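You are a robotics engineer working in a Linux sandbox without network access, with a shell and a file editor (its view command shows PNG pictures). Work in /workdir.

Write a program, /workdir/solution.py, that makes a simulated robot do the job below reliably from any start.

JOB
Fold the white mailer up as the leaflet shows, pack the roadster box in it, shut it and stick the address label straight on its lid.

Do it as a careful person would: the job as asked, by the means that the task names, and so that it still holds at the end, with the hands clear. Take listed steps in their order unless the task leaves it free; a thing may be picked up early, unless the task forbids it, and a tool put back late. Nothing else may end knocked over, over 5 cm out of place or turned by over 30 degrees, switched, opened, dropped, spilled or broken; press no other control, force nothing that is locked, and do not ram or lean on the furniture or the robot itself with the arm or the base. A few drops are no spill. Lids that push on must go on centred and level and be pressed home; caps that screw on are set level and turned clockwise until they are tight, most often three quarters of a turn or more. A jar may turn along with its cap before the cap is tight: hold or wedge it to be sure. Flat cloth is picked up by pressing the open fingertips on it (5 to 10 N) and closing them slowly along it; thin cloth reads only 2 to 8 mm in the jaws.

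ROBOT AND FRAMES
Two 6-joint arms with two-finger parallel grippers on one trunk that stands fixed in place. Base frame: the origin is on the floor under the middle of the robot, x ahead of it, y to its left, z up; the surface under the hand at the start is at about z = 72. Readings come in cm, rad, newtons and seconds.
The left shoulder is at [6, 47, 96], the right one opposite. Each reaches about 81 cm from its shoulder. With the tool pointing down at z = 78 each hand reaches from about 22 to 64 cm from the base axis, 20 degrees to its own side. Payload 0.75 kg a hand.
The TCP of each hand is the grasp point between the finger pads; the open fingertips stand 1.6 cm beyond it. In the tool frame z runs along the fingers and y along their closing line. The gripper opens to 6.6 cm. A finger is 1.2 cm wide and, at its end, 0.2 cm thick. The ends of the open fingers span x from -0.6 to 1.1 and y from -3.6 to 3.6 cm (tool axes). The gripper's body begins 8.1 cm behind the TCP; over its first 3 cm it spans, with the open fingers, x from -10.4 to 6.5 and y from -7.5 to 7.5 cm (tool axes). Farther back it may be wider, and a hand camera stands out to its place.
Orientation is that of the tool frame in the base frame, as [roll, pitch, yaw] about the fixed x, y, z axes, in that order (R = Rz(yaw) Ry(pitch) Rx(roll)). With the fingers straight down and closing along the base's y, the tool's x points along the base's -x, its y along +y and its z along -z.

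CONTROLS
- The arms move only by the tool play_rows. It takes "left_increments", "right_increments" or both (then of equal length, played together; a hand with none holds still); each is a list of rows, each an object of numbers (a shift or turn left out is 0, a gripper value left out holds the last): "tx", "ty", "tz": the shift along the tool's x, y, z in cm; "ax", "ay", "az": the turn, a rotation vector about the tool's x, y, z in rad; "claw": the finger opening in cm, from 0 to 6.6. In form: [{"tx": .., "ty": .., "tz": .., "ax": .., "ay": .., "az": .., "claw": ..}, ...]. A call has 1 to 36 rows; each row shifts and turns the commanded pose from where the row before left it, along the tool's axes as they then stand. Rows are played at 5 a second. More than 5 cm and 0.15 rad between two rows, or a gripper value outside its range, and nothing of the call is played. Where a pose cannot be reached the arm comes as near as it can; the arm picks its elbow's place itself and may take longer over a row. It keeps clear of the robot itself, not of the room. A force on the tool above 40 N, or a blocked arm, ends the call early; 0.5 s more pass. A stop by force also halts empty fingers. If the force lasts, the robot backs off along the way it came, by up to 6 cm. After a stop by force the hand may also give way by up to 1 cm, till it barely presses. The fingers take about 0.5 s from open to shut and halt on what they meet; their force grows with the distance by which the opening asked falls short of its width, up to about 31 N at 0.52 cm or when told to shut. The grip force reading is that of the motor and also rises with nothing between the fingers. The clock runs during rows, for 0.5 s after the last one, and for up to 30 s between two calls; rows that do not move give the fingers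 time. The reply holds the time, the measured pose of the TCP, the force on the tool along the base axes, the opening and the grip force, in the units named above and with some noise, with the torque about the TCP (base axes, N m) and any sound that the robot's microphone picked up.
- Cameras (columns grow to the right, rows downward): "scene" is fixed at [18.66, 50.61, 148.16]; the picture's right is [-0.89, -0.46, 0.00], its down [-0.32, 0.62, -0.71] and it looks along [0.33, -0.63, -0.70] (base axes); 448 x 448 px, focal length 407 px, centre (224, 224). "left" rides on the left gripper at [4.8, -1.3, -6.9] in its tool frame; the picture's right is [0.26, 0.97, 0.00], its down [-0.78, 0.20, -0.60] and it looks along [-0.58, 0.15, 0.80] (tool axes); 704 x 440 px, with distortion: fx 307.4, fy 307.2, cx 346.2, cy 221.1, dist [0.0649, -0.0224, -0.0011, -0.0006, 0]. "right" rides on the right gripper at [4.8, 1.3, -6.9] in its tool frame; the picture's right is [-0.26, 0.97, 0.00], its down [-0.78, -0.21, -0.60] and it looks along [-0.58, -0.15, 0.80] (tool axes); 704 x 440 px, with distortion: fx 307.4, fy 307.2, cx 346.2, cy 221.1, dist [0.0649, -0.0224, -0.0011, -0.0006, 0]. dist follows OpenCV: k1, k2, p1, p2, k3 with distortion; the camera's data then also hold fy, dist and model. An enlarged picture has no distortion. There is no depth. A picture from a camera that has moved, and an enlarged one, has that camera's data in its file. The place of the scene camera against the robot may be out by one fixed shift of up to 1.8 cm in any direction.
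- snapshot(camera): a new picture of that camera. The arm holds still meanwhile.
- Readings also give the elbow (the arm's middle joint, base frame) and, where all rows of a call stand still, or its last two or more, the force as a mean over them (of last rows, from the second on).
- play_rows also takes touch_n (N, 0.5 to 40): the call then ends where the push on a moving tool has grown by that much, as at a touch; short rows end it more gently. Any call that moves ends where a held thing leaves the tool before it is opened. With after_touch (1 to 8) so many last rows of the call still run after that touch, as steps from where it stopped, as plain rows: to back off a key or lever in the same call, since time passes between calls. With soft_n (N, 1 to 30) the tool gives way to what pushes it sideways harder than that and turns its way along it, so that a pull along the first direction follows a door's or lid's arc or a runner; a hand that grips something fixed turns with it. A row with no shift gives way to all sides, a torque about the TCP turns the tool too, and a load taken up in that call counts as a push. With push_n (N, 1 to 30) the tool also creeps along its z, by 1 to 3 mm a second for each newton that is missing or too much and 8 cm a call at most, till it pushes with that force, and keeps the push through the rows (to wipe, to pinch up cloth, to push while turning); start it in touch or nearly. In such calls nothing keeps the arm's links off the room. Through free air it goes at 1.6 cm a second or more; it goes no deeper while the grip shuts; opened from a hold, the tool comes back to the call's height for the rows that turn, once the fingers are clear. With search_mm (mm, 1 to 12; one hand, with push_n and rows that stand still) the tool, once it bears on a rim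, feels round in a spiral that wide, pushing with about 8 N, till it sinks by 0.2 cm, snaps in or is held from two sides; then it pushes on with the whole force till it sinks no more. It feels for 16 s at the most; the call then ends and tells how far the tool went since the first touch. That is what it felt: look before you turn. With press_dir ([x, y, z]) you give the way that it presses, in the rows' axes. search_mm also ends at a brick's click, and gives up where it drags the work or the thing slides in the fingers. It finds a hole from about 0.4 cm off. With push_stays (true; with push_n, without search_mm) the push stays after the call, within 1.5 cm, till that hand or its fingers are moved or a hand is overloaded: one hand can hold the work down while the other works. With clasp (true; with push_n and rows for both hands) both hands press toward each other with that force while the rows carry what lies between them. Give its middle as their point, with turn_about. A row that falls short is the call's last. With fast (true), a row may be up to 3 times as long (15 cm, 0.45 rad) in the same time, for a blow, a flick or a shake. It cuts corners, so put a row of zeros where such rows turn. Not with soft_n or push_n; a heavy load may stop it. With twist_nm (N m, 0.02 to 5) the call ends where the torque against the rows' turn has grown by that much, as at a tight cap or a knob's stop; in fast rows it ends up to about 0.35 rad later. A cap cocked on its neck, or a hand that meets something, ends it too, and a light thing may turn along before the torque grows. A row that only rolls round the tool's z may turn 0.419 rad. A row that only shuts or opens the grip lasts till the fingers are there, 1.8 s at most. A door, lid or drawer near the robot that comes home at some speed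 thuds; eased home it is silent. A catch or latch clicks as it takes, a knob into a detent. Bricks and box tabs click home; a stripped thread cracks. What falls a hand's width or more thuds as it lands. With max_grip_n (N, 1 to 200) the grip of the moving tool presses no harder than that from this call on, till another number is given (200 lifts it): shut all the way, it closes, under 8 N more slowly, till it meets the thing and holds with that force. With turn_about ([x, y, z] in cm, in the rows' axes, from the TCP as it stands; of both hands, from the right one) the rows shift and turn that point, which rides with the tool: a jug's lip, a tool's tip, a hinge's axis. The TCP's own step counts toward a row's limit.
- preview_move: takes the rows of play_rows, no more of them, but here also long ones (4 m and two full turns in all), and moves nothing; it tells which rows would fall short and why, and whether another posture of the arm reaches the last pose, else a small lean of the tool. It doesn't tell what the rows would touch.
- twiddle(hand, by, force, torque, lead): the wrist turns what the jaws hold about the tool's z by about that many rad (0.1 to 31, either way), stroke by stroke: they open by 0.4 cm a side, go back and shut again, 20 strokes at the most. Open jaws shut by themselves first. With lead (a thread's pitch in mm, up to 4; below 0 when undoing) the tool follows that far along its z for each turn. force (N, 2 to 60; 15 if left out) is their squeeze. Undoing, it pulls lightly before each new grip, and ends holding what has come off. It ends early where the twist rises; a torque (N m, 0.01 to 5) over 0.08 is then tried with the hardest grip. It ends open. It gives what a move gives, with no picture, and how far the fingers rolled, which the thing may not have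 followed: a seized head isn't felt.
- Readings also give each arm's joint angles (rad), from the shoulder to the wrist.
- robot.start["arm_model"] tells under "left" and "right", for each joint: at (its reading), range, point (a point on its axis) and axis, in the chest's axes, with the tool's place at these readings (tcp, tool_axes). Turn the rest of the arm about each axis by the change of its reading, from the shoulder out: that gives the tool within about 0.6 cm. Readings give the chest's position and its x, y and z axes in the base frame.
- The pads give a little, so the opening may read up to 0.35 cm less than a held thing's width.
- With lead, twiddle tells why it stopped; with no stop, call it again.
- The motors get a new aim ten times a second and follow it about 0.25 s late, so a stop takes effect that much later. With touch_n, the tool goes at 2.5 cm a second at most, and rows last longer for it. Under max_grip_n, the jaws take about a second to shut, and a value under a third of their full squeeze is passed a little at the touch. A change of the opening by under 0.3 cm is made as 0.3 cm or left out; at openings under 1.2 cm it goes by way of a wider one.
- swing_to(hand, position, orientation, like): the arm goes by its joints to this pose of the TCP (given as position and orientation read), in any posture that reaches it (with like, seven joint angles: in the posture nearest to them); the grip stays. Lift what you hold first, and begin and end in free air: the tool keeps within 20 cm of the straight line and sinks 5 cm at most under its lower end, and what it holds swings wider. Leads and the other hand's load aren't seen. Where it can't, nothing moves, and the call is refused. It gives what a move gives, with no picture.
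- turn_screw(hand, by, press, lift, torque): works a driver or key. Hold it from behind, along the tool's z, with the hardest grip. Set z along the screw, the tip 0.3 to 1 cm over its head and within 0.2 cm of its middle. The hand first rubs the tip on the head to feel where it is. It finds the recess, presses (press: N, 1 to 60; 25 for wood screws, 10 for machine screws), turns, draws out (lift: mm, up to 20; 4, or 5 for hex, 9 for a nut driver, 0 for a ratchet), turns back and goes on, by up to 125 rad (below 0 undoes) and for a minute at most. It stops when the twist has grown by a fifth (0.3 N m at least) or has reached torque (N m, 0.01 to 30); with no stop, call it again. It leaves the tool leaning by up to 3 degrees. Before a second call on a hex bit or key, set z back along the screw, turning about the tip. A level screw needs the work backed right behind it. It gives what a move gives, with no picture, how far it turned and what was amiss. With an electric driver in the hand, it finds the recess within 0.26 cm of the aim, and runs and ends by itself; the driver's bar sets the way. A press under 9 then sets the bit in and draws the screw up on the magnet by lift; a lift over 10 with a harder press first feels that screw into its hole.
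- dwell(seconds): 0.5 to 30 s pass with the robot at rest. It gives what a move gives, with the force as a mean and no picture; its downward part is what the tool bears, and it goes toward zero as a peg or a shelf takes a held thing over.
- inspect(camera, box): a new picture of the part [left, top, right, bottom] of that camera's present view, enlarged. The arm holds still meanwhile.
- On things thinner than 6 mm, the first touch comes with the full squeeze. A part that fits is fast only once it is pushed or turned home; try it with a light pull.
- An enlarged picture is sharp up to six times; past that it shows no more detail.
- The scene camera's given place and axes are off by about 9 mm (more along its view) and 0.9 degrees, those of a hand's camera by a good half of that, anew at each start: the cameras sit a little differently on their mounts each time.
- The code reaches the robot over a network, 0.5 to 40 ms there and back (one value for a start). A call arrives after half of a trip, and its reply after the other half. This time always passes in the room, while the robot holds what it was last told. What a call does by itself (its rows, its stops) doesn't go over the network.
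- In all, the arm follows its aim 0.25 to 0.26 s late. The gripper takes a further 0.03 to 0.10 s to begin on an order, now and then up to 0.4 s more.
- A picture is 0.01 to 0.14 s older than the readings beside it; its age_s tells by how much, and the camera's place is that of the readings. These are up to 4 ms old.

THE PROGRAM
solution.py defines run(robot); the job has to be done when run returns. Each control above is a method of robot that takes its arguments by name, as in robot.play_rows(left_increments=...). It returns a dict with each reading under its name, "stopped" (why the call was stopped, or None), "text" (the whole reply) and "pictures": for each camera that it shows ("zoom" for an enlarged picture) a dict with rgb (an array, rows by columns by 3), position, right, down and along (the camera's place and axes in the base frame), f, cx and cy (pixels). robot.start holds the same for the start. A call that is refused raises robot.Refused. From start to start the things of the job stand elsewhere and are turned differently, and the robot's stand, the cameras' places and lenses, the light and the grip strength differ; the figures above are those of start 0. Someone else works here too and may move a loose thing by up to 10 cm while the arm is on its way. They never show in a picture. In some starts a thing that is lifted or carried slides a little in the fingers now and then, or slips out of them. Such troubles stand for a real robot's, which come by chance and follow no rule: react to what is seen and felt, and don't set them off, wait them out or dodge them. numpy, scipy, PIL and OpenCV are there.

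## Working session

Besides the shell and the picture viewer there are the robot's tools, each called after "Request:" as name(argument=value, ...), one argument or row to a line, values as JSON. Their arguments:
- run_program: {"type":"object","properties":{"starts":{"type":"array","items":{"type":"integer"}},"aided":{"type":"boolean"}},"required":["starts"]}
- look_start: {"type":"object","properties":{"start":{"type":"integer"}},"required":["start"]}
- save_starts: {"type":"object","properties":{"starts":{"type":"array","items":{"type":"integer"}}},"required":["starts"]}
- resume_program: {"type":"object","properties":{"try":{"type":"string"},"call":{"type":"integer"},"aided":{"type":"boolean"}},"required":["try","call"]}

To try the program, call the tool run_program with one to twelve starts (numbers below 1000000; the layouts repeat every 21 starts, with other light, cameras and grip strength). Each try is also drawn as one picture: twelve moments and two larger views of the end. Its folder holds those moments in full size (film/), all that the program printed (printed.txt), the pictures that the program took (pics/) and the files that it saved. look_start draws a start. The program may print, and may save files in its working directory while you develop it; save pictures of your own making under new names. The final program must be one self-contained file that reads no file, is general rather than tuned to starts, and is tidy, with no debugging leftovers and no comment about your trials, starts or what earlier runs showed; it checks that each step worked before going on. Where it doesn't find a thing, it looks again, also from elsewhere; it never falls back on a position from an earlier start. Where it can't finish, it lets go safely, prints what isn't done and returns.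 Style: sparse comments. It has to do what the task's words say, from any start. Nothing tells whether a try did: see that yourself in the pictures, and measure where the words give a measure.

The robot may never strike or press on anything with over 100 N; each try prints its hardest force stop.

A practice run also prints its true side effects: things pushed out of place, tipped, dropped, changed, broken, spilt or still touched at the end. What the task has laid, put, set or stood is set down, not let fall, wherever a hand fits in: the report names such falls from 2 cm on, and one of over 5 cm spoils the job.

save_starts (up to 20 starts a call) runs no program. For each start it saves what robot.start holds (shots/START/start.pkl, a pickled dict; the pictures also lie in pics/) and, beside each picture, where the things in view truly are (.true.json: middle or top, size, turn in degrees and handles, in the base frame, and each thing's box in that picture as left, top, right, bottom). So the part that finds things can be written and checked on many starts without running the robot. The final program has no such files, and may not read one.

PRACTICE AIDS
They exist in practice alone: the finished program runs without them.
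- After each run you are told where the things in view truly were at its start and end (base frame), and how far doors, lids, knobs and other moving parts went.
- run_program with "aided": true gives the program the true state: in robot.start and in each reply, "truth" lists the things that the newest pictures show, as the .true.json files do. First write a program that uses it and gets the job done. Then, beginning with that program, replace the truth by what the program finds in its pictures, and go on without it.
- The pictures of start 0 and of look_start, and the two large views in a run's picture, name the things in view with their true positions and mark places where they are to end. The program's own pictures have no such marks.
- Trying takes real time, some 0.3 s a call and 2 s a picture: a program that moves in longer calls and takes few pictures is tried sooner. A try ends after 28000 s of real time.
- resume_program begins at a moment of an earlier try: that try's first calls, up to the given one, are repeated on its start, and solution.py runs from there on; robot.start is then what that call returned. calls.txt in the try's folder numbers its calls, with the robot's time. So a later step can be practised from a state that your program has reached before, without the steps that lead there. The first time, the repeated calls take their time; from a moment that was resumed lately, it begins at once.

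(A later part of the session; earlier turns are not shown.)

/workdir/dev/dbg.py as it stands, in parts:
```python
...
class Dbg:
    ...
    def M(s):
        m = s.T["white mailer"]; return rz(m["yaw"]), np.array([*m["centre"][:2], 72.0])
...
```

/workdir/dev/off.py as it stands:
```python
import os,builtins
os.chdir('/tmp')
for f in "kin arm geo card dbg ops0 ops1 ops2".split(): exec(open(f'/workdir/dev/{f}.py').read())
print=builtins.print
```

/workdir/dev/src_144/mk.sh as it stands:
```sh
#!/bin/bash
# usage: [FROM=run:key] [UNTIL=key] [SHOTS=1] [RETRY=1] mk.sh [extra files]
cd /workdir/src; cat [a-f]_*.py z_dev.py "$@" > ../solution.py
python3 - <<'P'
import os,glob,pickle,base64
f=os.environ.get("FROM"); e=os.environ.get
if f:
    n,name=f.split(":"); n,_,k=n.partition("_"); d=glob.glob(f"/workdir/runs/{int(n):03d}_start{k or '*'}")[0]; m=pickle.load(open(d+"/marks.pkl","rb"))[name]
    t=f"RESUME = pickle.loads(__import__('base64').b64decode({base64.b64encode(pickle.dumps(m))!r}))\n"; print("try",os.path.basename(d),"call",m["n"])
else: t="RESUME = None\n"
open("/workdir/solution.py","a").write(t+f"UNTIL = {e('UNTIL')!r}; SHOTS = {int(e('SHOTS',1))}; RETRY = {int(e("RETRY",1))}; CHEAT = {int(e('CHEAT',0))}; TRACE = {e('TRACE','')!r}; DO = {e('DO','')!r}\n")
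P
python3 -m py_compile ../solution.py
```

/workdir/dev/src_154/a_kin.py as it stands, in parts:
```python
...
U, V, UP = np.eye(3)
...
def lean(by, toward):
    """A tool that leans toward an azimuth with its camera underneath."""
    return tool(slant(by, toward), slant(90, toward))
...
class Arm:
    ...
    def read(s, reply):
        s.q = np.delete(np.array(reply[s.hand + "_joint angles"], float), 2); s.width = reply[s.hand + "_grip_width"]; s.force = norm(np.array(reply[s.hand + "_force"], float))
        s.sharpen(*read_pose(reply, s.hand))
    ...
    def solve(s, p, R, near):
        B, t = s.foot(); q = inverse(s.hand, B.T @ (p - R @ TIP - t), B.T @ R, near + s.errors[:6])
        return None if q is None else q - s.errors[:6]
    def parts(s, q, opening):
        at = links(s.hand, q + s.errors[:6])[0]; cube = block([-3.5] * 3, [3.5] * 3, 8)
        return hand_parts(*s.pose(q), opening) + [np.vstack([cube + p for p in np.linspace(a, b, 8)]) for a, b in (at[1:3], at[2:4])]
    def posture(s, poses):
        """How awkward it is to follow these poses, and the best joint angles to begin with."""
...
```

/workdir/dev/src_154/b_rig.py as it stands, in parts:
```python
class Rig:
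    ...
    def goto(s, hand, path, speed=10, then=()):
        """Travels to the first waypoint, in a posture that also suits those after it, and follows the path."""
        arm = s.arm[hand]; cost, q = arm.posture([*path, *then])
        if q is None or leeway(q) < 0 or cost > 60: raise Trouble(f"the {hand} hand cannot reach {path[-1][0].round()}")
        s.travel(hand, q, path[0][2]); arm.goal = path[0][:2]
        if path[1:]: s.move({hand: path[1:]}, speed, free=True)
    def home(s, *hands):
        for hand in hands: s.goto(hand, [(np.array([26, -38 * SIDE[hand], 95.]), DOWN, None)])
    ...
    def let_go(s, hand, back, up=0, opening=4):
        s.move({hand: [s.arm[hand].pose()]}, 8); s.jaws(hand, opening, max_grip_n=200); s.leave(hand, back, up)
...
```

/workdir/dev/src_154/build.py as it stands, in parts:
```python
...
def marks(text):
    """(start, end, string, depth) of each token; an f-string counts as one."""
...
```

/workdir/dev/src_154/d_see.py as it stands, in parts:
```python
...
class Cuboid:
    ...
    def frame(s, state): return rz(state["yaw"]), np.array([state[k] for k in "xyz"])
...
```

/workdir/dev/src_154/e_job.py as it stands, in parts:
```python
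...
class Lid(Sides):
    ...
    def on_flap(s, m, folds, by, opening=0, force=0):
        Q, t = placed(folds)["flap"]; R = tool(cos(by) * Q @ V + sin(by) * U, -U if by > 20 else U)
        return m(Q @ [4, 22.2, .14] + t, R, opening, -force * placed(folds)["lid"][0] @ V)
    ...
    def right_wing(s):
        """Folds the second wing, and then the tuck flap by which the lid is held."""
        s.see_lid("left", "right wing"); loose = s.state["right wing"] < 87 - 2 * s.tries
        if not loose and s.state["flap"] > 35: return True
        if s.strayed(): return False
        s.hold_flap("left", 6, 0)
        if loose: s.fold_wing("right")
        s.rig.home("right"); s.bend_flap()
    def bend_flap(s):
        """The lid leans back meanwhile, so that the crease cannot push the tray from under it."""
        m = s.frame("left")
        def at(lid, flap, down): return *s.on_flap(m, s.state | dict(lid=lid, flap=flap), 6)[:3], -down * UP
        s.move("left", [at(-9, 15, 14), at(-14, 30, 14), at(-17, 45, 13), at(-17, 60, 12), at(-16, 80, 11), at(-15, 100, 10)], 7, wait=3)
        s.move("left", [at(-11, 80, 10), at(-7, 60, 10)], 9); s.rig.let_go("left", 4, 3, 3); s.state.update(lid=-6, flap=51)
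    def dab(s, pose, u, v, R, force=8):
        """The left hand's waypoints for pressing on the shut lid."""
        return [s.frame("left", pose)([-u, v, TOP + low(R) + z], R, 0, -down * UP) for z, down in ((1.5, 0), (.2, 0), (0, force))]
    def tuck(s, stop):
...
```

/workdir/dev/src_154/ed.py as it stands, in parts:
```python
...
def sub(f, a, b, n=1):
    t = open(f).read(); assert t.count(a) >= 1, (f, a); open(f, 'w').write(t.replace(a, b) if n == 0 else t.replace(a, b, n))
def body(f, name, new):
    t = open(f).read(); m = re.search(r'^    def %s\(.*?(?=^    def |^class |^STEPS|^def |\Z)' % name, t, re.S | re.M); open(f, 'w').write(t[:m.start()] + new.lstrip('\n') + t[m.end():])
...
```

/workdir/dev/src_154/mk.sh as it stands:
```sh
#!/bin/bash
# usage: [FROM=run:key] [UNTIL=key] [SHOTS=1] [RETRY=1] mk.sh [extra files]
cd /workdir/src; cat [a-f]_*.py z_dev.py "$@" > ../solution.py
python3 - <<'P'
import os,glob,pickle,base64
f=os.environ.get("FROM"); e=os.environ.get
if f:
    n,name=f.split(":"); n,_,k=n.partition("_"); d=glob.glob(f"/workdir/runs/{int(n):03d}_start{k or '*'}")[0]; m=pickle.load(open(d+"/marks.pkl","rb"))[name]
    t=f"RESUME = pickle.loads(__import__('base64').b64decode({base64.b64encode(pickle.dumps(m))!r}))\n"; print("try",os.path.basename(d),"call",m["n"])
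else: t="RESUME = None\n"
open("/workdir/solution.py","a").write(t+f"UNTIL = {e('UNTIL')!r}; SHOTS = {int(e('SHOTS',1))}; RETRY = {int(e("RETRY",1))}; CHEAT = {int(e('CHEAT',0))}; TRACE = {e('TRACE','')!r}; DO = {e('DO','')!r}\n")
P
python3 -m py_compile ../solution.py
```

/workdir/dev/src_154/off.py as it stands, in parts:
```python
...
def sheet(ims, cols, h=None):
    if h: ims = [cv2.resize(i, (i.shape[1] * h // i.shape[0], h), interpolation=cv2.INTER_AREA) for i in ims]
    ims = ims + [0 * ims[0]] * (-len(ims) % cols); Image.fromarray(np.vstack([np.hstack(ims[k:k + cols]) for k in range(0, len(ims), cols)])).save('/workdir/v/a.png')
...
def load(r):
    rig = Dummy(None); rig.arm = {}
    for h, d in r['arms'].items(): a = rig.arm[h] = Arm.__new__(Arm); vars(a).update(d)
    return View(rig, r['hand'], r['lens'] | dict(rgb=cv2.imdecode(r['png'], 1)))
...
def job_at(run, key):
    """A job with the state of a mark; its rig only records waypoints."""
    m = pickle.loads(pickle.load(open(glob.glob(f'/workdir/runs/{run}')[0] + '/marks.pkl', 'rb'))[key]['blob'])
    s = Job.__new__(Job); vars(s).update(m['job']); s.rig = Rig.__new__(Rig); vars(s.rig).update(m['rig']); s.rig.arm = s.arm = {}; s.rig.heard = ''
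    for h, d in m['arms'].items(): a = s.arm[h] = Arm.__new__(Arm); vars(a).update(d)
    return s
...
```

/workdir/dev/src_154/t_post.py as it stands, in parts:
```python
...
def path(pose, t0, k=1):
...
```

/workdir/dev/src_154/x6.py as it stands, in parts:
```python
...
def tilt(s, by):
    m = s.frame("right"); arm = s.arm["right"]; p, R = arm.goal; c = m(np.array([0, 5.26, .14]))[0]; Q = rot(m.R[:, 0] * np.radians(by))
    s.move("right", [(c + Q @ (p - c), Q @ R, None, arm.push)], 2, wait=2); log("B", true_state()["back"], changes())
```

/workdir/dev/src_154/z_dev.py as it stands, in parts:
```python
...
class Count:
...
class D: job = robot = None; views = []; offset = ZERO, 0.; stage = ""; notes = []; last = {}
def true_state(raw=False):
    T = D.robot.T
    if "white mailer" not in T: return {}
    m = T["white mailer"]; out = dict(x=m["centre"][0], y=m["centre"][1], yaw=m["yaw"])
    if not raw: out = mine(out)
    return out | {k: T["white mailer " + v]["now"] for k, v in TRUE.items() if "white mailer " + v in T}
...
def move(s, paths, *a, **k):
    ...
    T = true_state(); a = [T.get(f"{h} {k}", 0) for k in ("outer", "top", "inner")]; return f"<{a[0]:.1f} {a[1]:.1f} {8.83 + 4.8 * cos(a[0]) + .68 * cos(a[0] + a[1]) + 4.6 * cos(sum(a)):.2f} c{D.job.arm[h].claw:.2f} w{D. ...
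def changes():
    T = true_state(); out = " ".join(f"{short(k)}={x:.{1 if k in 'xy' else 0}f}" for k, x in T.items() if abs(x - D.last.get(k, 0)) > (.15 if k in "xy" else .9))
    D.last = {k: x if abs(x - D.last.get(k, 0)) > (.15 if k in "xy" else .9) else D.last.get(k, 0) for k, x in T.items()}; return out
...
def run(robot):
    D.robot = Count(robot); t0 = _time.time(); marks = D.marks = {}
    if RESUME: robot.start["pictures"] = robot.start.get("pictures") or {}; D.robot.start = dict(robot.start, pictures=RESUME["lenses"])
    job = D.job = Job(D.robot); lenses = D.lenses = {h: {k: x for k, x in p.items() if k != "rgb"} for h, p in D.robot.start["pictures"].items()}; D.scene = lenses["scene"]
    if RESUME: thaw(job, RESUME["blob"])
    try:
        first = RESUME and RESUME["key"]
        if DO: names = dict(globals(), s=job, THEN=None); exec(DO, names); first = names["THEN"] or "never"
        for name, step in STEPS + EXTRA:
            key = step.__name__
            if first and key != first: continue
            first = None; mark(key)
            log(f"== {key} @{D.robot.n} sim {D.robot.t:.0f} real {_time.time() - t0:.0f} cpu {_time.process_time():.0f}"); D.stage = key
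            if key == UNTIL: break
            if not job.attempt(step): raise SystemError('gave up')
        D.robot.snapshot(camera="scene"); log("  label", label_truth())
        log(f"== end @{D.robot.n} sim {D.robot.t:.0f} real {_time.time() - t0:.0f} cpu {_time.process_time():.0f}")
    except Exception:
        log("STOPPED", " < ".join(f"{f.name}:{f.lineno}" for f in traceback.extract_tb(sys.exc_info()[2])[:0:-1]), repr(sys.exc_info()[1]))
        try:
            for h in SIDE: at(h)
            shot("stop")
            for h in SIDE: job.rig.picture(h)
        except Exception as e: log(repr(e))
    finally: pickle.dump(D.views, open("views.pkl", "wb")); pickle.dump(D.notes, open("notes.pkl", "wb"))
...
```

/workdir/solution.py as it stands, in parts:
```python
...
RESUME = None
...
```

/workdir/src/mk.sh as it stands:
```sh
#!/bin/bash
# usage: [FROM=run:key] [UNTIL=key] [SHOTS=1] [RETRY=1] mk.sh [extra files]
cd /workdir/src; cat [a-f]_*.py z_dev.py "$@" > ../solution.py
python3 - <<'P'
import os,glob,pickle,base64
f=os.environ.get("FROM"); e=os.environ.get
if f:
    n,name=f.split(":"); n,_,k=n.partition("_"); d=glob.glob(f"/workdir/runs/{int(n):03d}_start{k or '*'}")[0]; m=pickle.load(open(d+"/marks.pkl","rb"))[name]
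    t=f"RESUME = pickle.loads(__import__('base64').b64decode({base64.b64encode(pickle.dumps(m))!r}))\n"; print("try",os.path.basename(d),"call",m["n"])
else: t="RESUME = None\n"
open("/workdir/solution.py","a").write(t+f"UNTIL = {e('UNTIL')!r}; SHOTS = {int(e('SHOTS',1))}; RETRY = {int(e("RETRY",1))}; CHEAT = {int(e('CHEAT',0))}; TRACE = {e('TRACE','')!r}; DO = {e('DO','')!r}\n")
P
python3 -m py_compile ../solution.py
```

View /workdir/runs/154_start37/film.png

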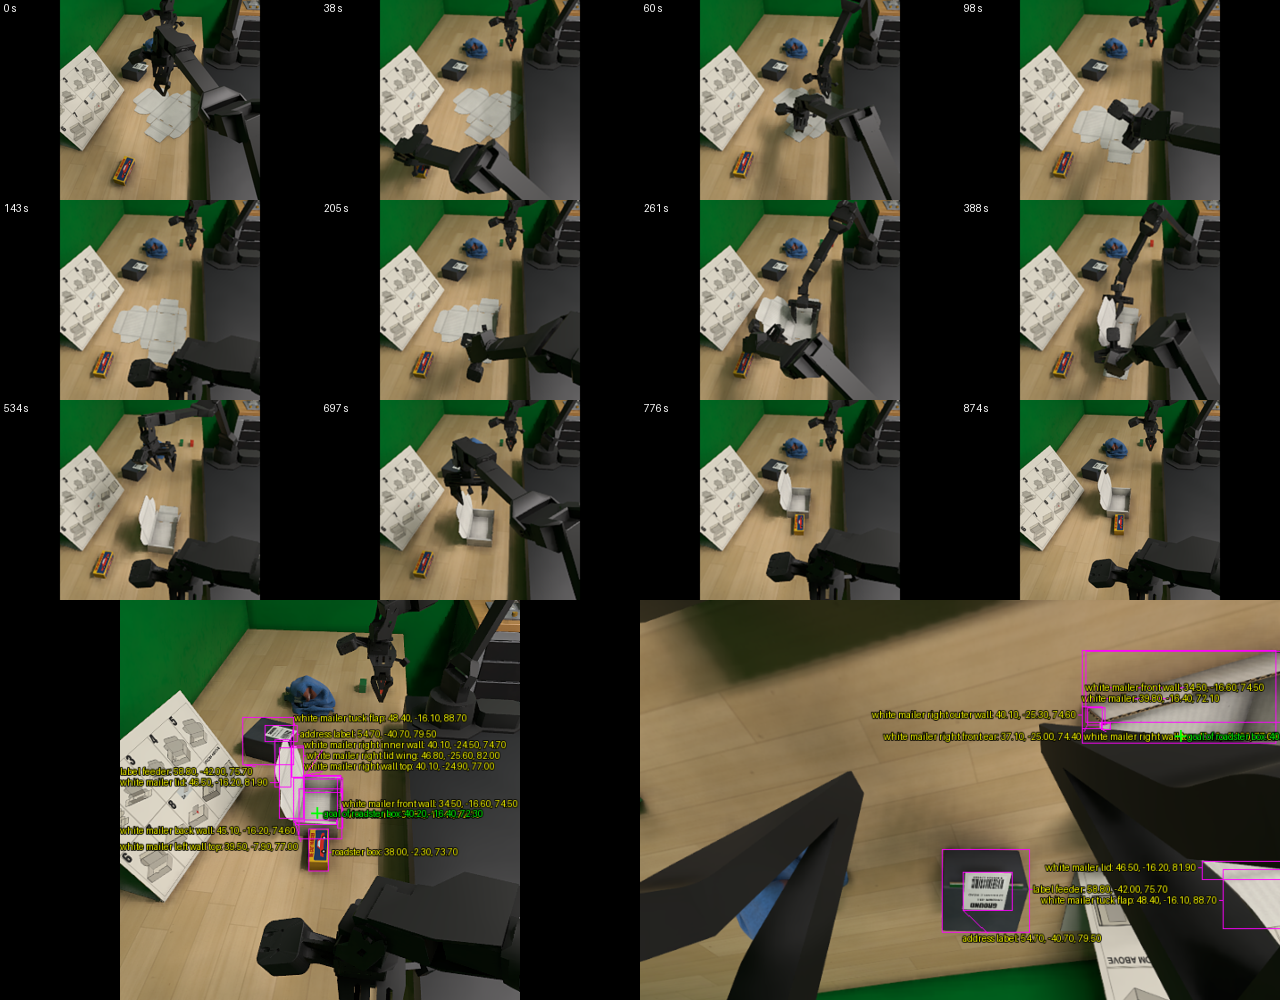

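```bash
cd /workdir/src; sed -n 460,470p ../runs/154_start37/calls.txt | cut -c1-300; ls ../runs/154_start37 ../runs/154_start37/film | head -80; cat off.py; grep -n -i "slip\|slid" ../runs/154_start37/printed.txt | head
```

```text
460 701.6 s snapshot
461 703.8 s play_rows
462 705.1 s play_rows
463 705.1 s inspect
464 712.5 s play_rows
465 714.2 s play_rows
466 716.1 s play_rows
467 717.9 s play_rows
468 719.3 s swing_to
469 720.4 s swing_to
470 721.3 s play_rows
../runs/154_start37:
calls.txt
d0024.png
d0048.png
d0122.png
d0130.png
d0138.png
d0171.png
d0179.png
d0186.png
d0194.png
d0205.png
d0236.png
d0240.png
d0257.png
d0265.png
d0283.png
d0315.png
d0353.png
d0357.png
d0374.png
d0382.png
d0400.png
d0424.png
d0463.png
d0478.png
d0506.png
d0533.png
d0560.png
d0587.png
d0601.png
film
film.png
log.txt
marks.pkl
notes.pkl
pics
printed.txt
solution.py
views.pkl

../runs/154_start37/film:
00_0s.png
01_38s.png
02_60s.png
03_98s.png
04_143s.png
05_205s.png
06_261s.png
07_388s.png
08_534s.png
09_697s.png
10_776s.png
11_874s.png
import glob, pickle, json, time, sys, os
from PIL import Image
for _f in sorted(glob.glob('/workdir/src/[a-f]_*.py')): exec(compile(open(_f).read(), _f, 'exec'))
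np.set_printoptions(precision=2, suppress=True, linewidth=200)
class Dummy:
    def __init__(s, st): s.start = st
def draw(view, shape, state, z=1, col=(255, 0, 0), im=None):
    if im is None: im = cv2.resize(np.uint8(255 * (view.rgb / 255) ** .7 * np.where(view.free, 1, .6)[..., None] + np.where(view.free, 0, 1)[..., None] * [0, 0, 60]), None, fx=z, fy=z, interpolation=cv2.INTER_CUBIC)
    P, T = shape.edges(state); w = shape.shown(state, view.eye)
    for p, k in zip(view.project(P[w > 0]), w[w > 0]): cv2.circle(im, tuple(np.int32(((p + .5) * z - .5) * 16)), 10, col if k > .55 else (0, 255, 255), -1, cv2.LINE_AA, 4)
    return im
def sheet(ims, cols, h=None):
    if h: ims = [cv2.resize(i, (i.shape[1] * h // i.shape[0], h), interpolation=cv2.INTER_AREA) for i in ims]
    ims = ims + [0 * ims[0]] * (-len(ims) % cols); Image.fromarray(np.vstack([np.hstack(ims[k:k + cols]) for k in range(0, len(ims), cols)])).save('/workdir/v/a.png')
def rundir(n=None):
    ds = sorted(glob.glob('/workdir/runs/*'), key=os.path.getmtime)
    return ds[-1] if n is None else glob.glob(f'/workdir/runs/{n:03d}_*' if isinstance(n, int) else f'/workdir/runs/{n}')[0]
def records(n=None): return pickle.load(open(rundir(n) + '/views.pkl', 'rb'))
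def load(r):
    rig = Dummy(None); rig.arm = {}
    for h, d in r['arms'].items(): a = rig.arm[h] = Arm.__new__(Arm); vars(a).update(d)
    return View(rig, r['hand'], r['lens'] | dict(rgb=cv2.imdecode(r['png'], 1)))
def tagged(im, t): im = np.ascontiguousarray(im); cv2.putText(im, t, (5, 20), 0, .7, (255, 255, 0), 2); return im
def raw(r): return tagged(cv2.imdecode(r['png'], 1), f"{r['n']} {r['hand'][0]} {r['stage']}")
def job_at(run, key):
    """A job with the state of a mark; its rig only records waypoints."""
    m = pickle.loads(pickle.load(open(glob.glob(f'/workdir/runs/{run}')[0] + '/marks.pkl', 'rb'))[key]['blob'])
    s = Job.__new__(Job); vars(s).update(m['job']); s.rig = Rig.__new__(Rig); vars(s.rig).update(m['rig']); s.rig.arm = s.arm = {}; s.rig.heard = ''
    for h, d in m['arms'].items(): a = s.arm[h] = Arm.__new__(Arm); vars(a).update(d)
    return s
def joints(arm, path, flip=False):
    q = arm.solve(*path[0][:2], np.zeros(6))
    if q is None: return None
    if flip: q = wrap(q * [1, 1, 1, 1, -1, 1] + [0, 0, 0, np.pi, 0, np.pi])
    out = []
    for p, R, *_ in path:
        q = arm.solve(p, R, q); out.append(q)
        if q is None: return None
    return np.array(out)
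```

```bash
cd /workdir/src; grep -h "fold_wing" ../runs/144_start*/log.txt ../runs/154_start*/log.txt /dev/null -H | sed 's/.*runs\///; s/\/log.txt: */ /' | cut -c1-120
```

```text
144_start0 [534] fold_wing left: y=-1.0 yaw=-89 B=90 lid=11 LW=91
144_start0 [588] fold_wing right: x=35.6 y=-0.6 RW=88
144_start10 [583] fold_wing left: x=35.0 yaw=-86 lid=8 flap=2 LW=4
144_start10 [633] fold_wing left: y=-2.4 yaw=-84 B=90 lid=10 LW=90
144_start10 [707] fold_wing right: x=35.2 y=0.4 RW=89
144_start11 [531] fold_wing left: y=-2.4 flap=4 LW=93
144_start11 [607] fold_wing right: x=36.6 RW=90
144_start17 [578] fold_wing left: y=-1.8 B=90 lid=10 flap=2 LW=89
144_start17 [630] fold_wing right: x=35.8 y=-1.4 lid=6 flap=4 RW=90
144_start18 [530] fold_wing left: y=-1.0 lid=12 LW=89
144_start18 [587] fold_wing right: x=35.5 y=-0.5 yaw=-89 lid=8 flap=3 RW=95
144_start19 [525] fold_wing left: x=37.9 y=-1.8 yaw=-88 B=90 lid=14 flap=-1 LW=89
144_start19 [602] fold_wing right: x=35.6 y=0.0 yaw=-91 lid=6 flap=5 LI=96 RW=92
144_start2 [530] fold_wing left: y=-2.1 lid=9 LW=90
144_start2 [604] fold_wing right: y=0.2 lid=8 flap=2 RW=89
144_start4 [591] fold_wing left: yaw=-90 B=90 lid=10 flap=2 LW=88
144_start4 [645] fold_wing right: x=35.6 y=-1.0 RW=88
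144_start5 [530] fold_wing left: y=-1.3 B=91 lid=9 LW=91 LI=98
144_start5 [584] fold_wing right: x=35.8 lid=7 flap=4 RW=88
144_start6 [614] fold_wing left: y=-1.5 yaw=-87 lid=11 flap=2 LW=91
144_start6 [666] fold_wing right: x=35.7 y=-0.9 RW=91
144_start7 [560] fold_wing left: y=-1.1 yaw=-91 flap=4 LW=97
144_start7 [614] fold_wing right: y=-0.6 B=90 RW=89
144_start9 [532] fold_wing left: x=36.2 y=-1.4 yaw=-89 B=90 lid=8 flap=5 LW=96 LI=97
144_start9 [586] fold_wing right: y=-0.7 yaw=-91 RW=90
154_start22 [603] fold_wing left: y=-1.2 yaw=-89 B=90 lid=9 LW=88
154_start22 [657] fold_wing right: x=35.1 flap=3 RW=88
154_start24 [519] fold_wing left: y=-0.6 yaw=-86 lid=13 flap=-3 LW=16
154_start24 [569] fold_wing left: x=35.8 y=-2.1 B=90 lid=12 LW=91
154_start24 [643] fold_wing right: y=-0.0 RW=91
154_start25 [590] fold_wing left: y=-1.6 lid=11 LW=90
154_start25 [644] fold_wing right: y=-1.3 RW=89
154_start27 [592] fold_wing left: x=36.6 yaw=-86 lid=17 flap=-6 LW=19
154_start27 [642] fold_wing left: x=37.5 yaw=-85 B=90 lid=23 flap=-11
154_start27 [692] fold_wing left: x=37.8 yaw=-87 lid=22 flap=-10
154_start27 [742] fold_wing left: x=37.9 y=-3.4 yaw=-89 lid=22 flap=-10
154_start27 [792] fold_wing left: x=37.8 y=1.7 yaw=-83 B=91 lid=30 flap=-14 LW=16 LT=86 LI=93 RW=-0
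154_start29 [499] fold_wing left: y=-1.3 yaw=-87 flap=3 LW=91
154_start29 [551] fold_wing right: x=35.7 RW=91
154_start31 [678] fold_wing left: y=-1.0 lid=10 flap=2 LW=90
154_start31 [732] fold_wing right: x=35.8 yaw=-87 RW=92
154_start33 [585] fold_wing left: x=35.4 y=-1.6 yaw=-89 B=91 LW=89
154_start33 [637] fold_wing right: y=-1.0 lid=9 RW=88
154_start34 [592] fold_wing left: x=38.4 y=-1.4 yaw=-89 B=90 lid=13 flap=-0 LW=90
154_start34 [644] fold_wing right: x=37.6 y=-0.9 yaw=-88 RW=90
154_start35 [642] fold_wing left: y=-1.0 yaw=-89 lid=12 flap=0 LW=89 LI=96
154_start35 [696] fold_wing right: x=36.2 RW=91
154_start36 [518] fold_wing left: y=-1.3 yaw=-88 B=90 lid=10 LW=91
154_start36 [570] fold_wing right: x=35.7 RW=90
154_start38 [534] fold_wing left: x=37.1 y=-1.9 B=90 lid=9 flap=3 LW=97
154_start38 [588] fold_wing right: x=36.6 y=-1.2 RW=89
```

```bash
cd /workdir/src; python3 - <<'P'
exec(open('off.py').read())
ims=[np.array(Image.open(f'/workdir/runs/154_start27/d{n:04d}.png').convert('RGB')) for n in (577,592,627,642,742,792)]
sheet(ims,3,420)
P
sed -n 575,595p ../runs/154_start27/calls.txt; python3 - <<'P'
import pickle
for k in (27,24,37): print(k,{a:b['n'] for a,b in pickle.load(open(f'/workdir/runs/154_start{k}/marks.pkl','rb')).items()})
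P
```

```text
575 858.2 s snapshot
576 860.8 s play_rows
577 860.8 s inspect
578 861.7 s swing_to
579 863.6 s swing_to
580 864.5 s play_rows
581 865.6 s swing_to
582 866.8 s play_rows
583 867.7 s play_rows
584 868.4 s play_rows
585 869.4 s play_rows
586 870.1 s play_rows
587 870.8 s play_rows
588 871.8 s play_rows
589 873.0 s play_rows
590 874.9 s play_rows
591 876.9 s play_rows
592 876.9 s inspect
593 878.0 s play_rows
594 879.4 s play_rows
595 880.5 s play_rows
27 {'survey': 0, 'clear_box': 16, 'take_box': 18, 'lay_out': 32, 'front_wall': 166, 'pry_ear_-1': 176, 'back_wall': 215, 'pry_ear_1': 225, 'left_side': 285, 'sweep_left': 342, 'roll_left': 358, 'right_side': 398, 'sweep_right': 459, 'roll_right': 468, 'pack': 522, 'left_wing': 552, 'fold_wing_left': 577}
24 {'survey': 0, 'clear_box': 16, 'take_box': 18, 'lay_out': 32, 'front_wall': 98, 'pry_ear_-1': 108, 'back_wall': 147, 'pry_ear_1': 157, 'left_side': 217, 'sweep_left': 274, 'roll_left': 290, 'right_side': 330, 'sweep_right': 391, 'roll_right': 400, 'pack': 449, 'left_wing': 479, 'fold_wing_left': 504, 'right_wing': 583, 'fold_wing_right': 628}
37 {'survey': 0, 'clear_box': 16, 'take_box': 18, 'lay_out': 32, 'front_wall': 98, 'pry_ear_-1': 108, 'back_wall': 147, 'pry_ear_1': 157, 'left_side': 217, 'sweep_left': 274, 'roll_left': 290, 'right_side': 330, 'sweep_right': 391, 'roll_right': 400, 'pack': 447}
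```

View /workdir/v/a.png

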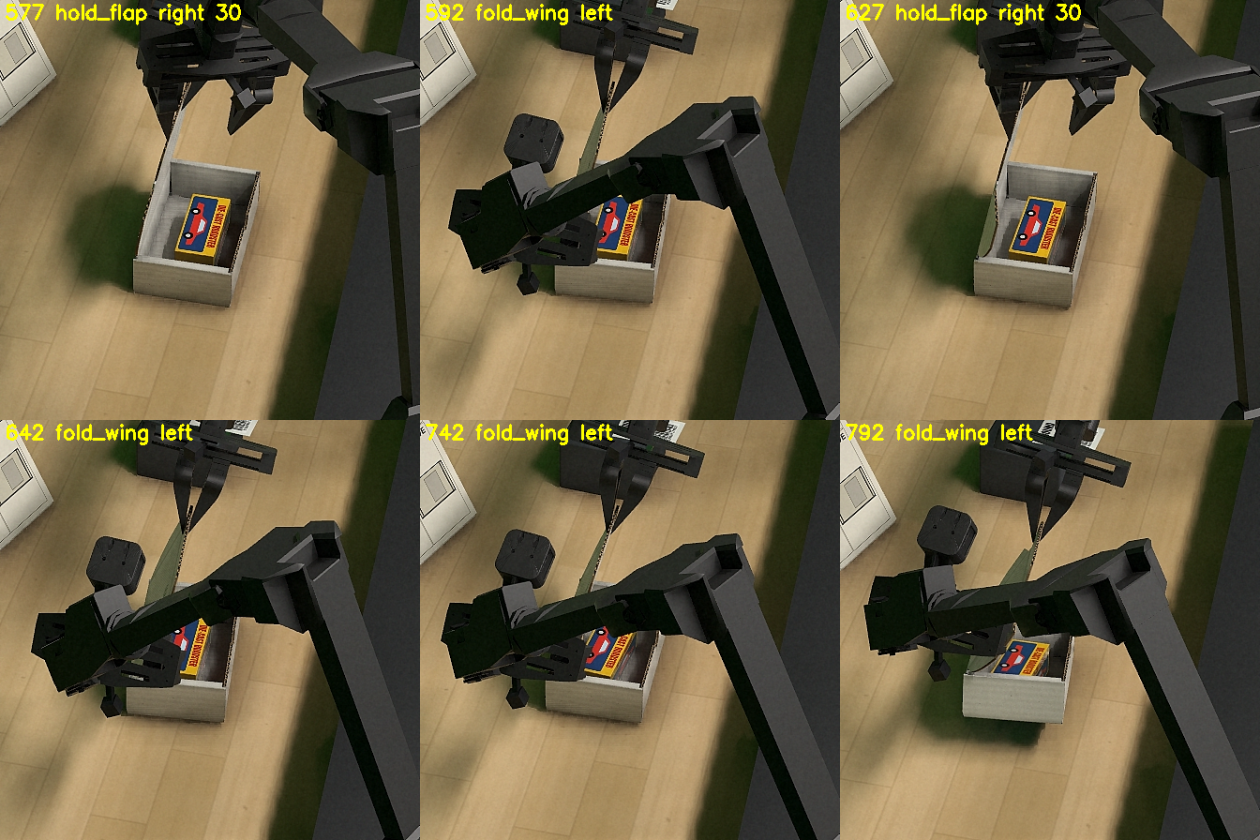

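```bash
cd /workdir/src; cat ed.py; python3 - <<'P'
exec(open('ed.py').read())
sub('z_dev.py','''def changes():
    T = true_state(); out =''','''def tilt():
    T = D.robot.T; z = [T["white mailer " + k]["centre"][2] - h if "white mailer " + k in D.robot.fresh else np.nan for k, h in (("front wall", 74.5), ("left outer wall", 74.6), ("right outer wall", 74.6))]
    return " tilt" + str(np.round(z, 1)) if np.nanmax(z + [0]) > .15 and D.stage in ("left_wing", "right_wing", "shut", "pack") else ""
def changes(): return changed() + tilt()
def changed():
    T = true_state(); out =''')
sub('z_dev.py','''    D.robot = Count(robot); t0 =''','''    global RESUME, DO
    if RESUME: RESUME = RESUME[min(RESUME, key=lambda t: abs(t - robot.start["t"]))]; D.stage = "left_wing"
    if "###" in DO: DO = DO.split("###")[RESUME["i"]].strip()
    D.robot = Count(robot); t0 =''')
sub('mk.sh','''    n,name=f.split(":"); n,_,k=n.partition("_"); d=glob.glob(f"/workdir/runs/{int(n):03d}_start{k or '*'}")[0]; m=pickle.load(open(d+"/marks.pkl","rb"))[name]
    t=f"RESUME = pickle.loads(__import__('base64').b64decode({base64.b64encode(pickle.dumps(m))!r}))\\n"; print("try",os.path.basename(d),"call",m["n"])''',
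'''    M={}
    for i,f in enumerate(f.split(",")):
        n,name=f.split(":"); n,_,k=n.partition("_"); d=glob.glob(f"/workdir/runs/{int(n):03d}_start{k or '*'}")[0]; m=pickle.load(open(d+"/marks.pkl","rb"))[name]
        when=[float(l.split()[1]) for l in open(d+"/calls.txt") if l.split()[0]==str(m["n"])][0]; M[when]=m|dict(i=i); print("try",os.path.basename(d),"call",m["n"],when)
    t=f"RESUME = pickle.loads(__import__('base64').b64decode({base64.b64encode(pickle.dumps(M))!r}))\\n"''')
sub(J,'''        s.rig.home("right"); s.bend_flap()
''','''        s.bend_flap()
''')
body(J,'bend_flap','''    def bend_flap(s):
        """The right hand holds the tray down meanwhile, or the crease would tip it."""
        m = s.frame("right"); R = lean(55, 0); p = np.array([6.8, -2.5, 5.3])
        s.rig.goto("right", [m(p + [3, 0, 3], R, 0), m(p + UP, R)], 8); s.move("right", [m(p, R), m(p, R, 0, -10 * UP)], 4); m = s.frame("left")
        def at(lid, flap, down): return *s.on_flap(m, s.state | dict(lid=lid, flap=flap), 6)[:3], -down * UP
        s.move("left", [at(-9, 5, 12), at(-14, 30, 12), at(-17, 45, 12), at(-17, 60, 11), at(-16, 80, 10), at(-15, 100, 10)], 7, wait=3)
        s.move("left", [at(-11, 80, 10), at(-7, 60, 8)], 9); s.rig.let_go("left", 4, 3, 3); s.state.update(lid=-6, flap=51)
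        s.move("right", [s.frame("right")(p + [0, 0, 1.5]), s.frame("right")(p + [4, 0, 4])], 8); s.rig.home("right")
''')
P
python3 - <<'P'
exec(open('/workdir/src/off.py').read())
s=job_at('154_start24','fold_wing_right'); L,Rr=s.arm['left'],s.arm['right']
for toward in (0,-15,15):
  m=s.frame('right'); R=lean(55,toward); p=np.array([6.8,-2.5,5.3]); c,q=Rr.posture([m(p,R)]); own=np.vstack(Rr.parts(q,0)); m=s.frame('left'); ql=L.q; out=[]
  for lid,flap in ((8,0),(-14,30),(-17,60),(-16,80),(-15,100)):
    P_,R_,*_=s.on_flap(m,s.state|dict(lid=lid,flap=flap),6); ql=L.solve(P_,R_,ql); out.append(cdist(own,np.vstack(L.parts(ql,0))).min().round(1))
  print(toward,round(c,1),q,out)
P
cat lg.sh; cat dall.sh
```

```text
import re
def sub(f, a, b, n=1):
    t = open(f).read(); assert t.count(a) >= 1, (f, a); open(f, 'w').write(t.replace(a, b) if n == 0 else t.replace(a, b, n))
def body(f, name, new):
    t = open(f).read(); m = re.search(r'^    def %s\(.*?(?=^    def |^class |^STEPS|^def |\Z)' % name, t, re.S | re.M); open(f, 'w').write(t[:m.start()] + new.lstrip('\n') + t[m.end():])
A, B, S, J = 'a_kin.py', 'b_rig.py', 'd_see.py', 'e_job.py'
0 3.0 [ 0.71  0.63  2.06  1.87  0.71 -2.6 ] [np.float64(8.0), np.float64(7.3), np.float64(3.8), np.float64(3.1), np.float64(4.1)]
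-15 2.5 [ 0.82  0.59  2.17 -0.77 -0.67  0.32] [np.float64(8.2), np.float64(7.8), np.float64(3.6), np.float64(2.5), np.float64(3.4)]
15 2.5 [ 0.65  0.7   1.89  1.47  0.85 -2.44] [np.float64(7.8), np.float64(6.8), np.float64(4.1), np.float64(3.7), np.float64(4.8)]
#!/bin/bash
cd /workdir/runs; d=$(ls -td * | head -1); echo $d; cut -c1-${1:-220} $d/log.txt
#!/bin/bash
# dall.sh filter n...
f=$1; shift
for n in "$@"; do echo "import sys; sys.argv=['x']
exec(open('/workdir/src/dry1.py').read().replace(\"os.chdir('/tmp')\",\"os.makedirs('/tmp/d$n',exist_ok=True); os.chdir('/tmp/d$n')\"))
dry($n, True)" > /tmp/dry$n.py; done
printf "%s\n" "$@" | xargs -P2 -I{} sh -c 'FAST=1 OMP_NUM_THREADS=1 python3 /tmp/dry{}.py > /tmp/dry{}.txt 2>&1'
for n in "$@"; do echo $n $(grep -E "$f|STOP|Error" /tmp/dry$n.txt); done
```

```bash
cd /workdir/src; python3 - <<'P'
exec(open('ed.py').read())
sub(J,'R = lean(55, 0); p = np.array([6.8, -2.5, 5.3])','R = lean(55, 10); p = np.array([7, -2.5, 5.3])')
P
FROM=154_27:fold_wing_left,154_24:fold_wing_right TRACE=fold_wing,bend_flap,tuck UNTIL=to_desk DO='s.fold_wing("left") ### s.fold_wing("right"); s.bend_flap(); THEN="right_wing"' ./mk.sh
```

```text
try 154_start27 call 577 860.8
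try 154_start24 call 628 899.0
```

Request:
resume_program(
  try="154_start27",
  call=577,
  aided=true,
)

```text
start 27: the program ran to its end; ended at 877 s after 16 calls; force stops 0; side effects: parcel flap is still touched; parcel car does not stay where it was left; parcel does not stay where it was left; picture: runs/155_start27/film.png
truly, at the start (base frame, cm): white mailer middle [32.4, -4.1, 72.1], turned -51.0 degrees; roadster box middle [53.0, 19.2, 73.7], turned 128.0 degrees; white mailer inside top [32.7, -3.8, 72.3], turned -51.0 degrees; address label middle [40.6, -40.8, 79.5], turned -95.0 degrees; white mailer lid middle [44.1, 5.6, 72.1], turned to -0.0 degrees (shut 90.0, open 0.0); white mailer left lid wing middle [38.2, 12.9, 72.1], turned to 0.0 degrees (shut 90.0, open 0.0); white mailer back wall middle [38.3, 0.8, 72.1], turned to -0.0 degrees (shut 90.0, open 0.0); white mailer tuck flap middle [49.6, 10.1, 72.1], turned to 0.0 degrees (shut 90.0, open 0.0); white mailer left back ear middle [31.4, 9.0, 72.1], turned to 0.0 degrees (shut 90.0, open 0.0); white mailer right lid wing middle [50.2, -1.6, 72.1], turned to 0.0 degrees (shut 90.0, open 0.0); white mailer left outer wall middle [25.3, 4.6, 72.1], turned to -0.0 degrees (shut 90.0, open 0.0); white mailer right back ear middle [45.0, -7.6, 72.1], turned to 0.0 degrees (shut 90.0, open 0.0); white mailer left wall top middle [23.5, 6.7, 72.1], turned to 0.0 degrees (shut 90.0, open 0.0); white mailer left inner wall middle [21.8, 8.8, 72.1], turned to 0.0 degrees (shut 90.0, open 0.0); white mailer right front ear middle [33.4, -17.1, 72.1], turned to -0.0 degrees (shut 90.0, open 0.0); white mailer right inner wall middle [43.0, -16.9, 72.1], turned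 to 0.0 degrees (shut 90.0, open 0.0)
truly, at the end (base frame, cm): white mailer middle [36.2, -0.4, 72.3], turned -86.0 degrees; roadster box middle [36.1, -0.2, 74.2], turned 91.0 degrees; white mailer inside top [36.6, -0.4, 72.5], turned -86.0 degrees; address label middle [40.6, -40.8, 79.5], turned -95.0 degrees; white mailer tuck flap middle [38.0, -0.6, 88.8], turned to -5.5 degrees (shut 90.0, open 0.0); white mailer left lid wing middle [38.6, 8.9, 82.1], turned to 22.1 degrees (shut 90.0, open 0.0); white mailer right lid wing middle [40.4, -9.7, 81.9], turned to 1.1 degrees (shut 90.0, open 0.0); white mailer lid middle [39.9, -0.3, 82.0], turned to 16.7 degrees (shut 90.0, open 0.0); white mailer right wall top middle [36.8, -9.0, 77.0], turned to 80.3 degrees (shut 90.0, open 0.0); white mailer left wall top middle [35.6, 8.0, 77.3], turned to 84.7 degrees (shut 90.0, open 0.0); white mailer left outer wall middle [35.6, 8.4, 74.9], turned to 89.4 degrees (shut 90.0, open 0.0); white mailer left inner wall middle [35.7, 7.7, 75.0], turned to 94.4 degrees (shut 90.0, open 0.0); white mailer right inner wall middle [36.8, -8.6, 74.7], turned to 98.7 degrees (shut 90.0, open 0.0); white mailer right outer wall middle [36.8, -9.3, 74.6], turned to 89.5 degrees (shut 90.0, open 0.0); white mailer right back ear middle [39.7, -8.7, 74.4], turned to 89.5 degrees (shut 90.0, open 0.0); white mailer back wall middle [41.4, -0.1, 74.7], turned to 90.7 degrees (shut 90.0, open 0.0)
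truly, parts that move: white mailer lid turns from 90 (shut) to 0 (open) degrees: -0 at the start, -21.3 to 16.7 on the way, 16.7 at the end; white mailer left lid wing turns from 90 (shut) to 0 (open) degrees: 0 at the start, 0 to 49.4 on the way, 22.1 at the end; white mailer back wall turns from 90 (shut) to 0 (open) degrees: -0 at the start, -0 to 135.1 on the way, 90.7 at the end; white mailer tuck flap turns from 90 (shut) to 0 (open) degrees: 0 at the start, -5.5 to 13.1 on the way, -5.5 at the end; white mailer left back ear turns from 90 (shut) to 0 (open) degrees: 0 at the start, -6.3 to 141.4 on the way, 89.4 at the end; white mailer right lid wing turns from 90 (shut) to 0 (open) degrees: 0 at the start, 0 to 4.2 on the way, 1.1 at the end; white mailer left outer wall turns from 90 (shut) to 0 (open) degrees: -0 at the start, -0 to 90.6 on the way, 89.4 at the end; white mailer right back ear turns from 90 (shut) to 0 (open) degrees: 0 at the start, -1.1 to 140.7 on the way, 89.5 at the end
```

Request:
resume_program(
  try="154_start24",
  call=628,
  aided=true,
)

```text
start 24: the program ran to its end; ended at 999 s after 76 calls; force stops 0; side effects: none; picture: runs/156_start24/film.png
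truly, at the start (base frame, cm): white mailer middle [37.0, -5.6, 72.1], turned -107.0 degrees; roadster box middle [53.1, 20.5, 73.7], turned -110.0 degrees; white mailer inside top [37.4, -5.7, 72.3], turned -107.0 degrees; address label middle [51.1, -35.5, 79.5], turned -67.0 degrees; white mailer left front ear middle [33.0, 6.9, 72.1], turned to -0.0 degrees (shut 90.0, open 0.0); white mailer left outer wall middle [40.3, 5.1, 72.1], turned to -0.0 degrees (shut 90.0, open 0.0); white mailer left wall top middle [41.1, 7.7, 72.1], turned to 0.0 degrees (shut 90.0, open 0.0); white mailer left inner wall middle [41.9, 10.3, 72.1], turned to 0.0 degrees (shut 90.0, open 0.0); white mailer front wall middle [29.7, -3.4, 72.1], turned to 0.0 degrees (shut 90.0, open 0.0); white mailer left back ear middle [47.3, 2.4, 72.1], turned to 0.0 degrees (shut 90.0, open 0.0); white mailer right outer wall middle [33.7, -16.4, 72.1], turned to -0.0 degrees (shut 90.0, open 0.0); white mailer right wall top middle [32.9, -19.0, 72.1], turned to 0.0 degrees (shut 90.0, open 0.0); white mailer right inner wall middle [32.1, -21.6, 72.1], turned to 0.0 degrees (shut 90.0, open 0.0); white mailer right front ear middle [26.6, -13.7, 72.1], turned to -0.0 degrees (shut 90.0, open 0.0); white mailer right back ear middle [41.0, -18.1, 72.1], turned to 0.0 degrees (shut 90.0, open 0.0); white mailer back wall middle [44.3, -7.9, 72.1], turned to -0.0 degrees (shut 90.0, open 0.0)
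truly, at the end (base frame, cm): white mailer middle [35.2, 0.6, 72.1], turned -93.0 degrees; roadster box middle [35.3, 0.6, 74.0], turned -96.0 degrees; white mailer inside top [35.6, 0.6, 72.3], turned -93.0 degrees; address label middle [51.1, -35.5, 79.5], turned -67.0 degrees; white mailer left wall top middle [35.7, 9.1, 77.0], turned to 85.8 degrees (shut 90.0, open 0.0); white mailer lid middle [35.3, 0.6, 76.7], turned to 91.3 degrees (shut 90.0, open 0.0); white mailer left lid wing middle [35.6, 8.3, 75.0], turned to 90.6 degrees (shut 90.0, open 0.0); white mailer left inner wall middle [35.6, 8.8, 74.6], turned to 93.4 degrees (shut 90.0, open 0.0); white mailer left outer wall middle [35.7, 9.5, 74.6], turned to 89.4 degrees (shut 90.0, open 0.0); white mailer left back ear middle [38.6, 9.0, 74.4], turned to 89.5 degrees (shut 90.0, open 0.0); white mailer back wall middle [40.4, 0.4, 74.6], turned to 91.3 degrees (shut 90.0, open 0.0); white mailer front wall middle [29.9, 0.9, 74.5], turned to 89.2 degrees (shut 90.0, open 0.0); white mailer tuck flap middle [30.2, 0.9, 74.4], turned to 88.2 degrees (shut 90.0, open 0.0); white mailer right wall top middle [34.8, -7.9, 77.0], turned to 86.7 degrees (shut 90.0, open 0.0); white mailer right lid wing middle [34.8, -7.0, 75.0], turned to 90.9 degrees (shut 90.0, open 0.0); white mailer right inner wall middle [34.8, -7.5, 74.6], turned to 92.4 degrees (shut 90.0, open 0.0)
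truly, parts that move: white mailer left front ear turns from 90 (shut) to 0 (open) degrees: -0 at the start, -30.7 to 132.6 on the way, 89.4 at the end; white mailer left outer wall turns from 90 (shut) to 0 (open) degrees: -0 at the start, -0.1 to 90.5 on the way, 89.4 at the end; white mailer left wall top turns from 90 (shut) to 0 (open) degrees: 0 at the start, 0 to 98.7 on the way, 85.8 at the end; white mailer left inner wall turns from 90 (shut) to 0 (open) degrees: 0 at the start, 0 to 108.7 on the way, 93.4 at the end; white mailer front wall turns from 90 (shut) to 0 (open) degrees: 0 at the start, 0 to 149.1 on the way, 89.2 at the end; white mailer left back ear turns from 90 (shut) to 0 (open) degrees: 0 at the start, -6.4 to 140 on the way, 89.5 at the end; white mailer right outer wall turns from 90 (shut) to 0 (open) degrees: -0 at the start, -0 to 90.6 on the way, 89.4 at the end; white mailer right wall top turns from 90 (shut) to 0 (open) degrees: 0 at the start, 0 to 99 on the way, 86.7 at the end
```

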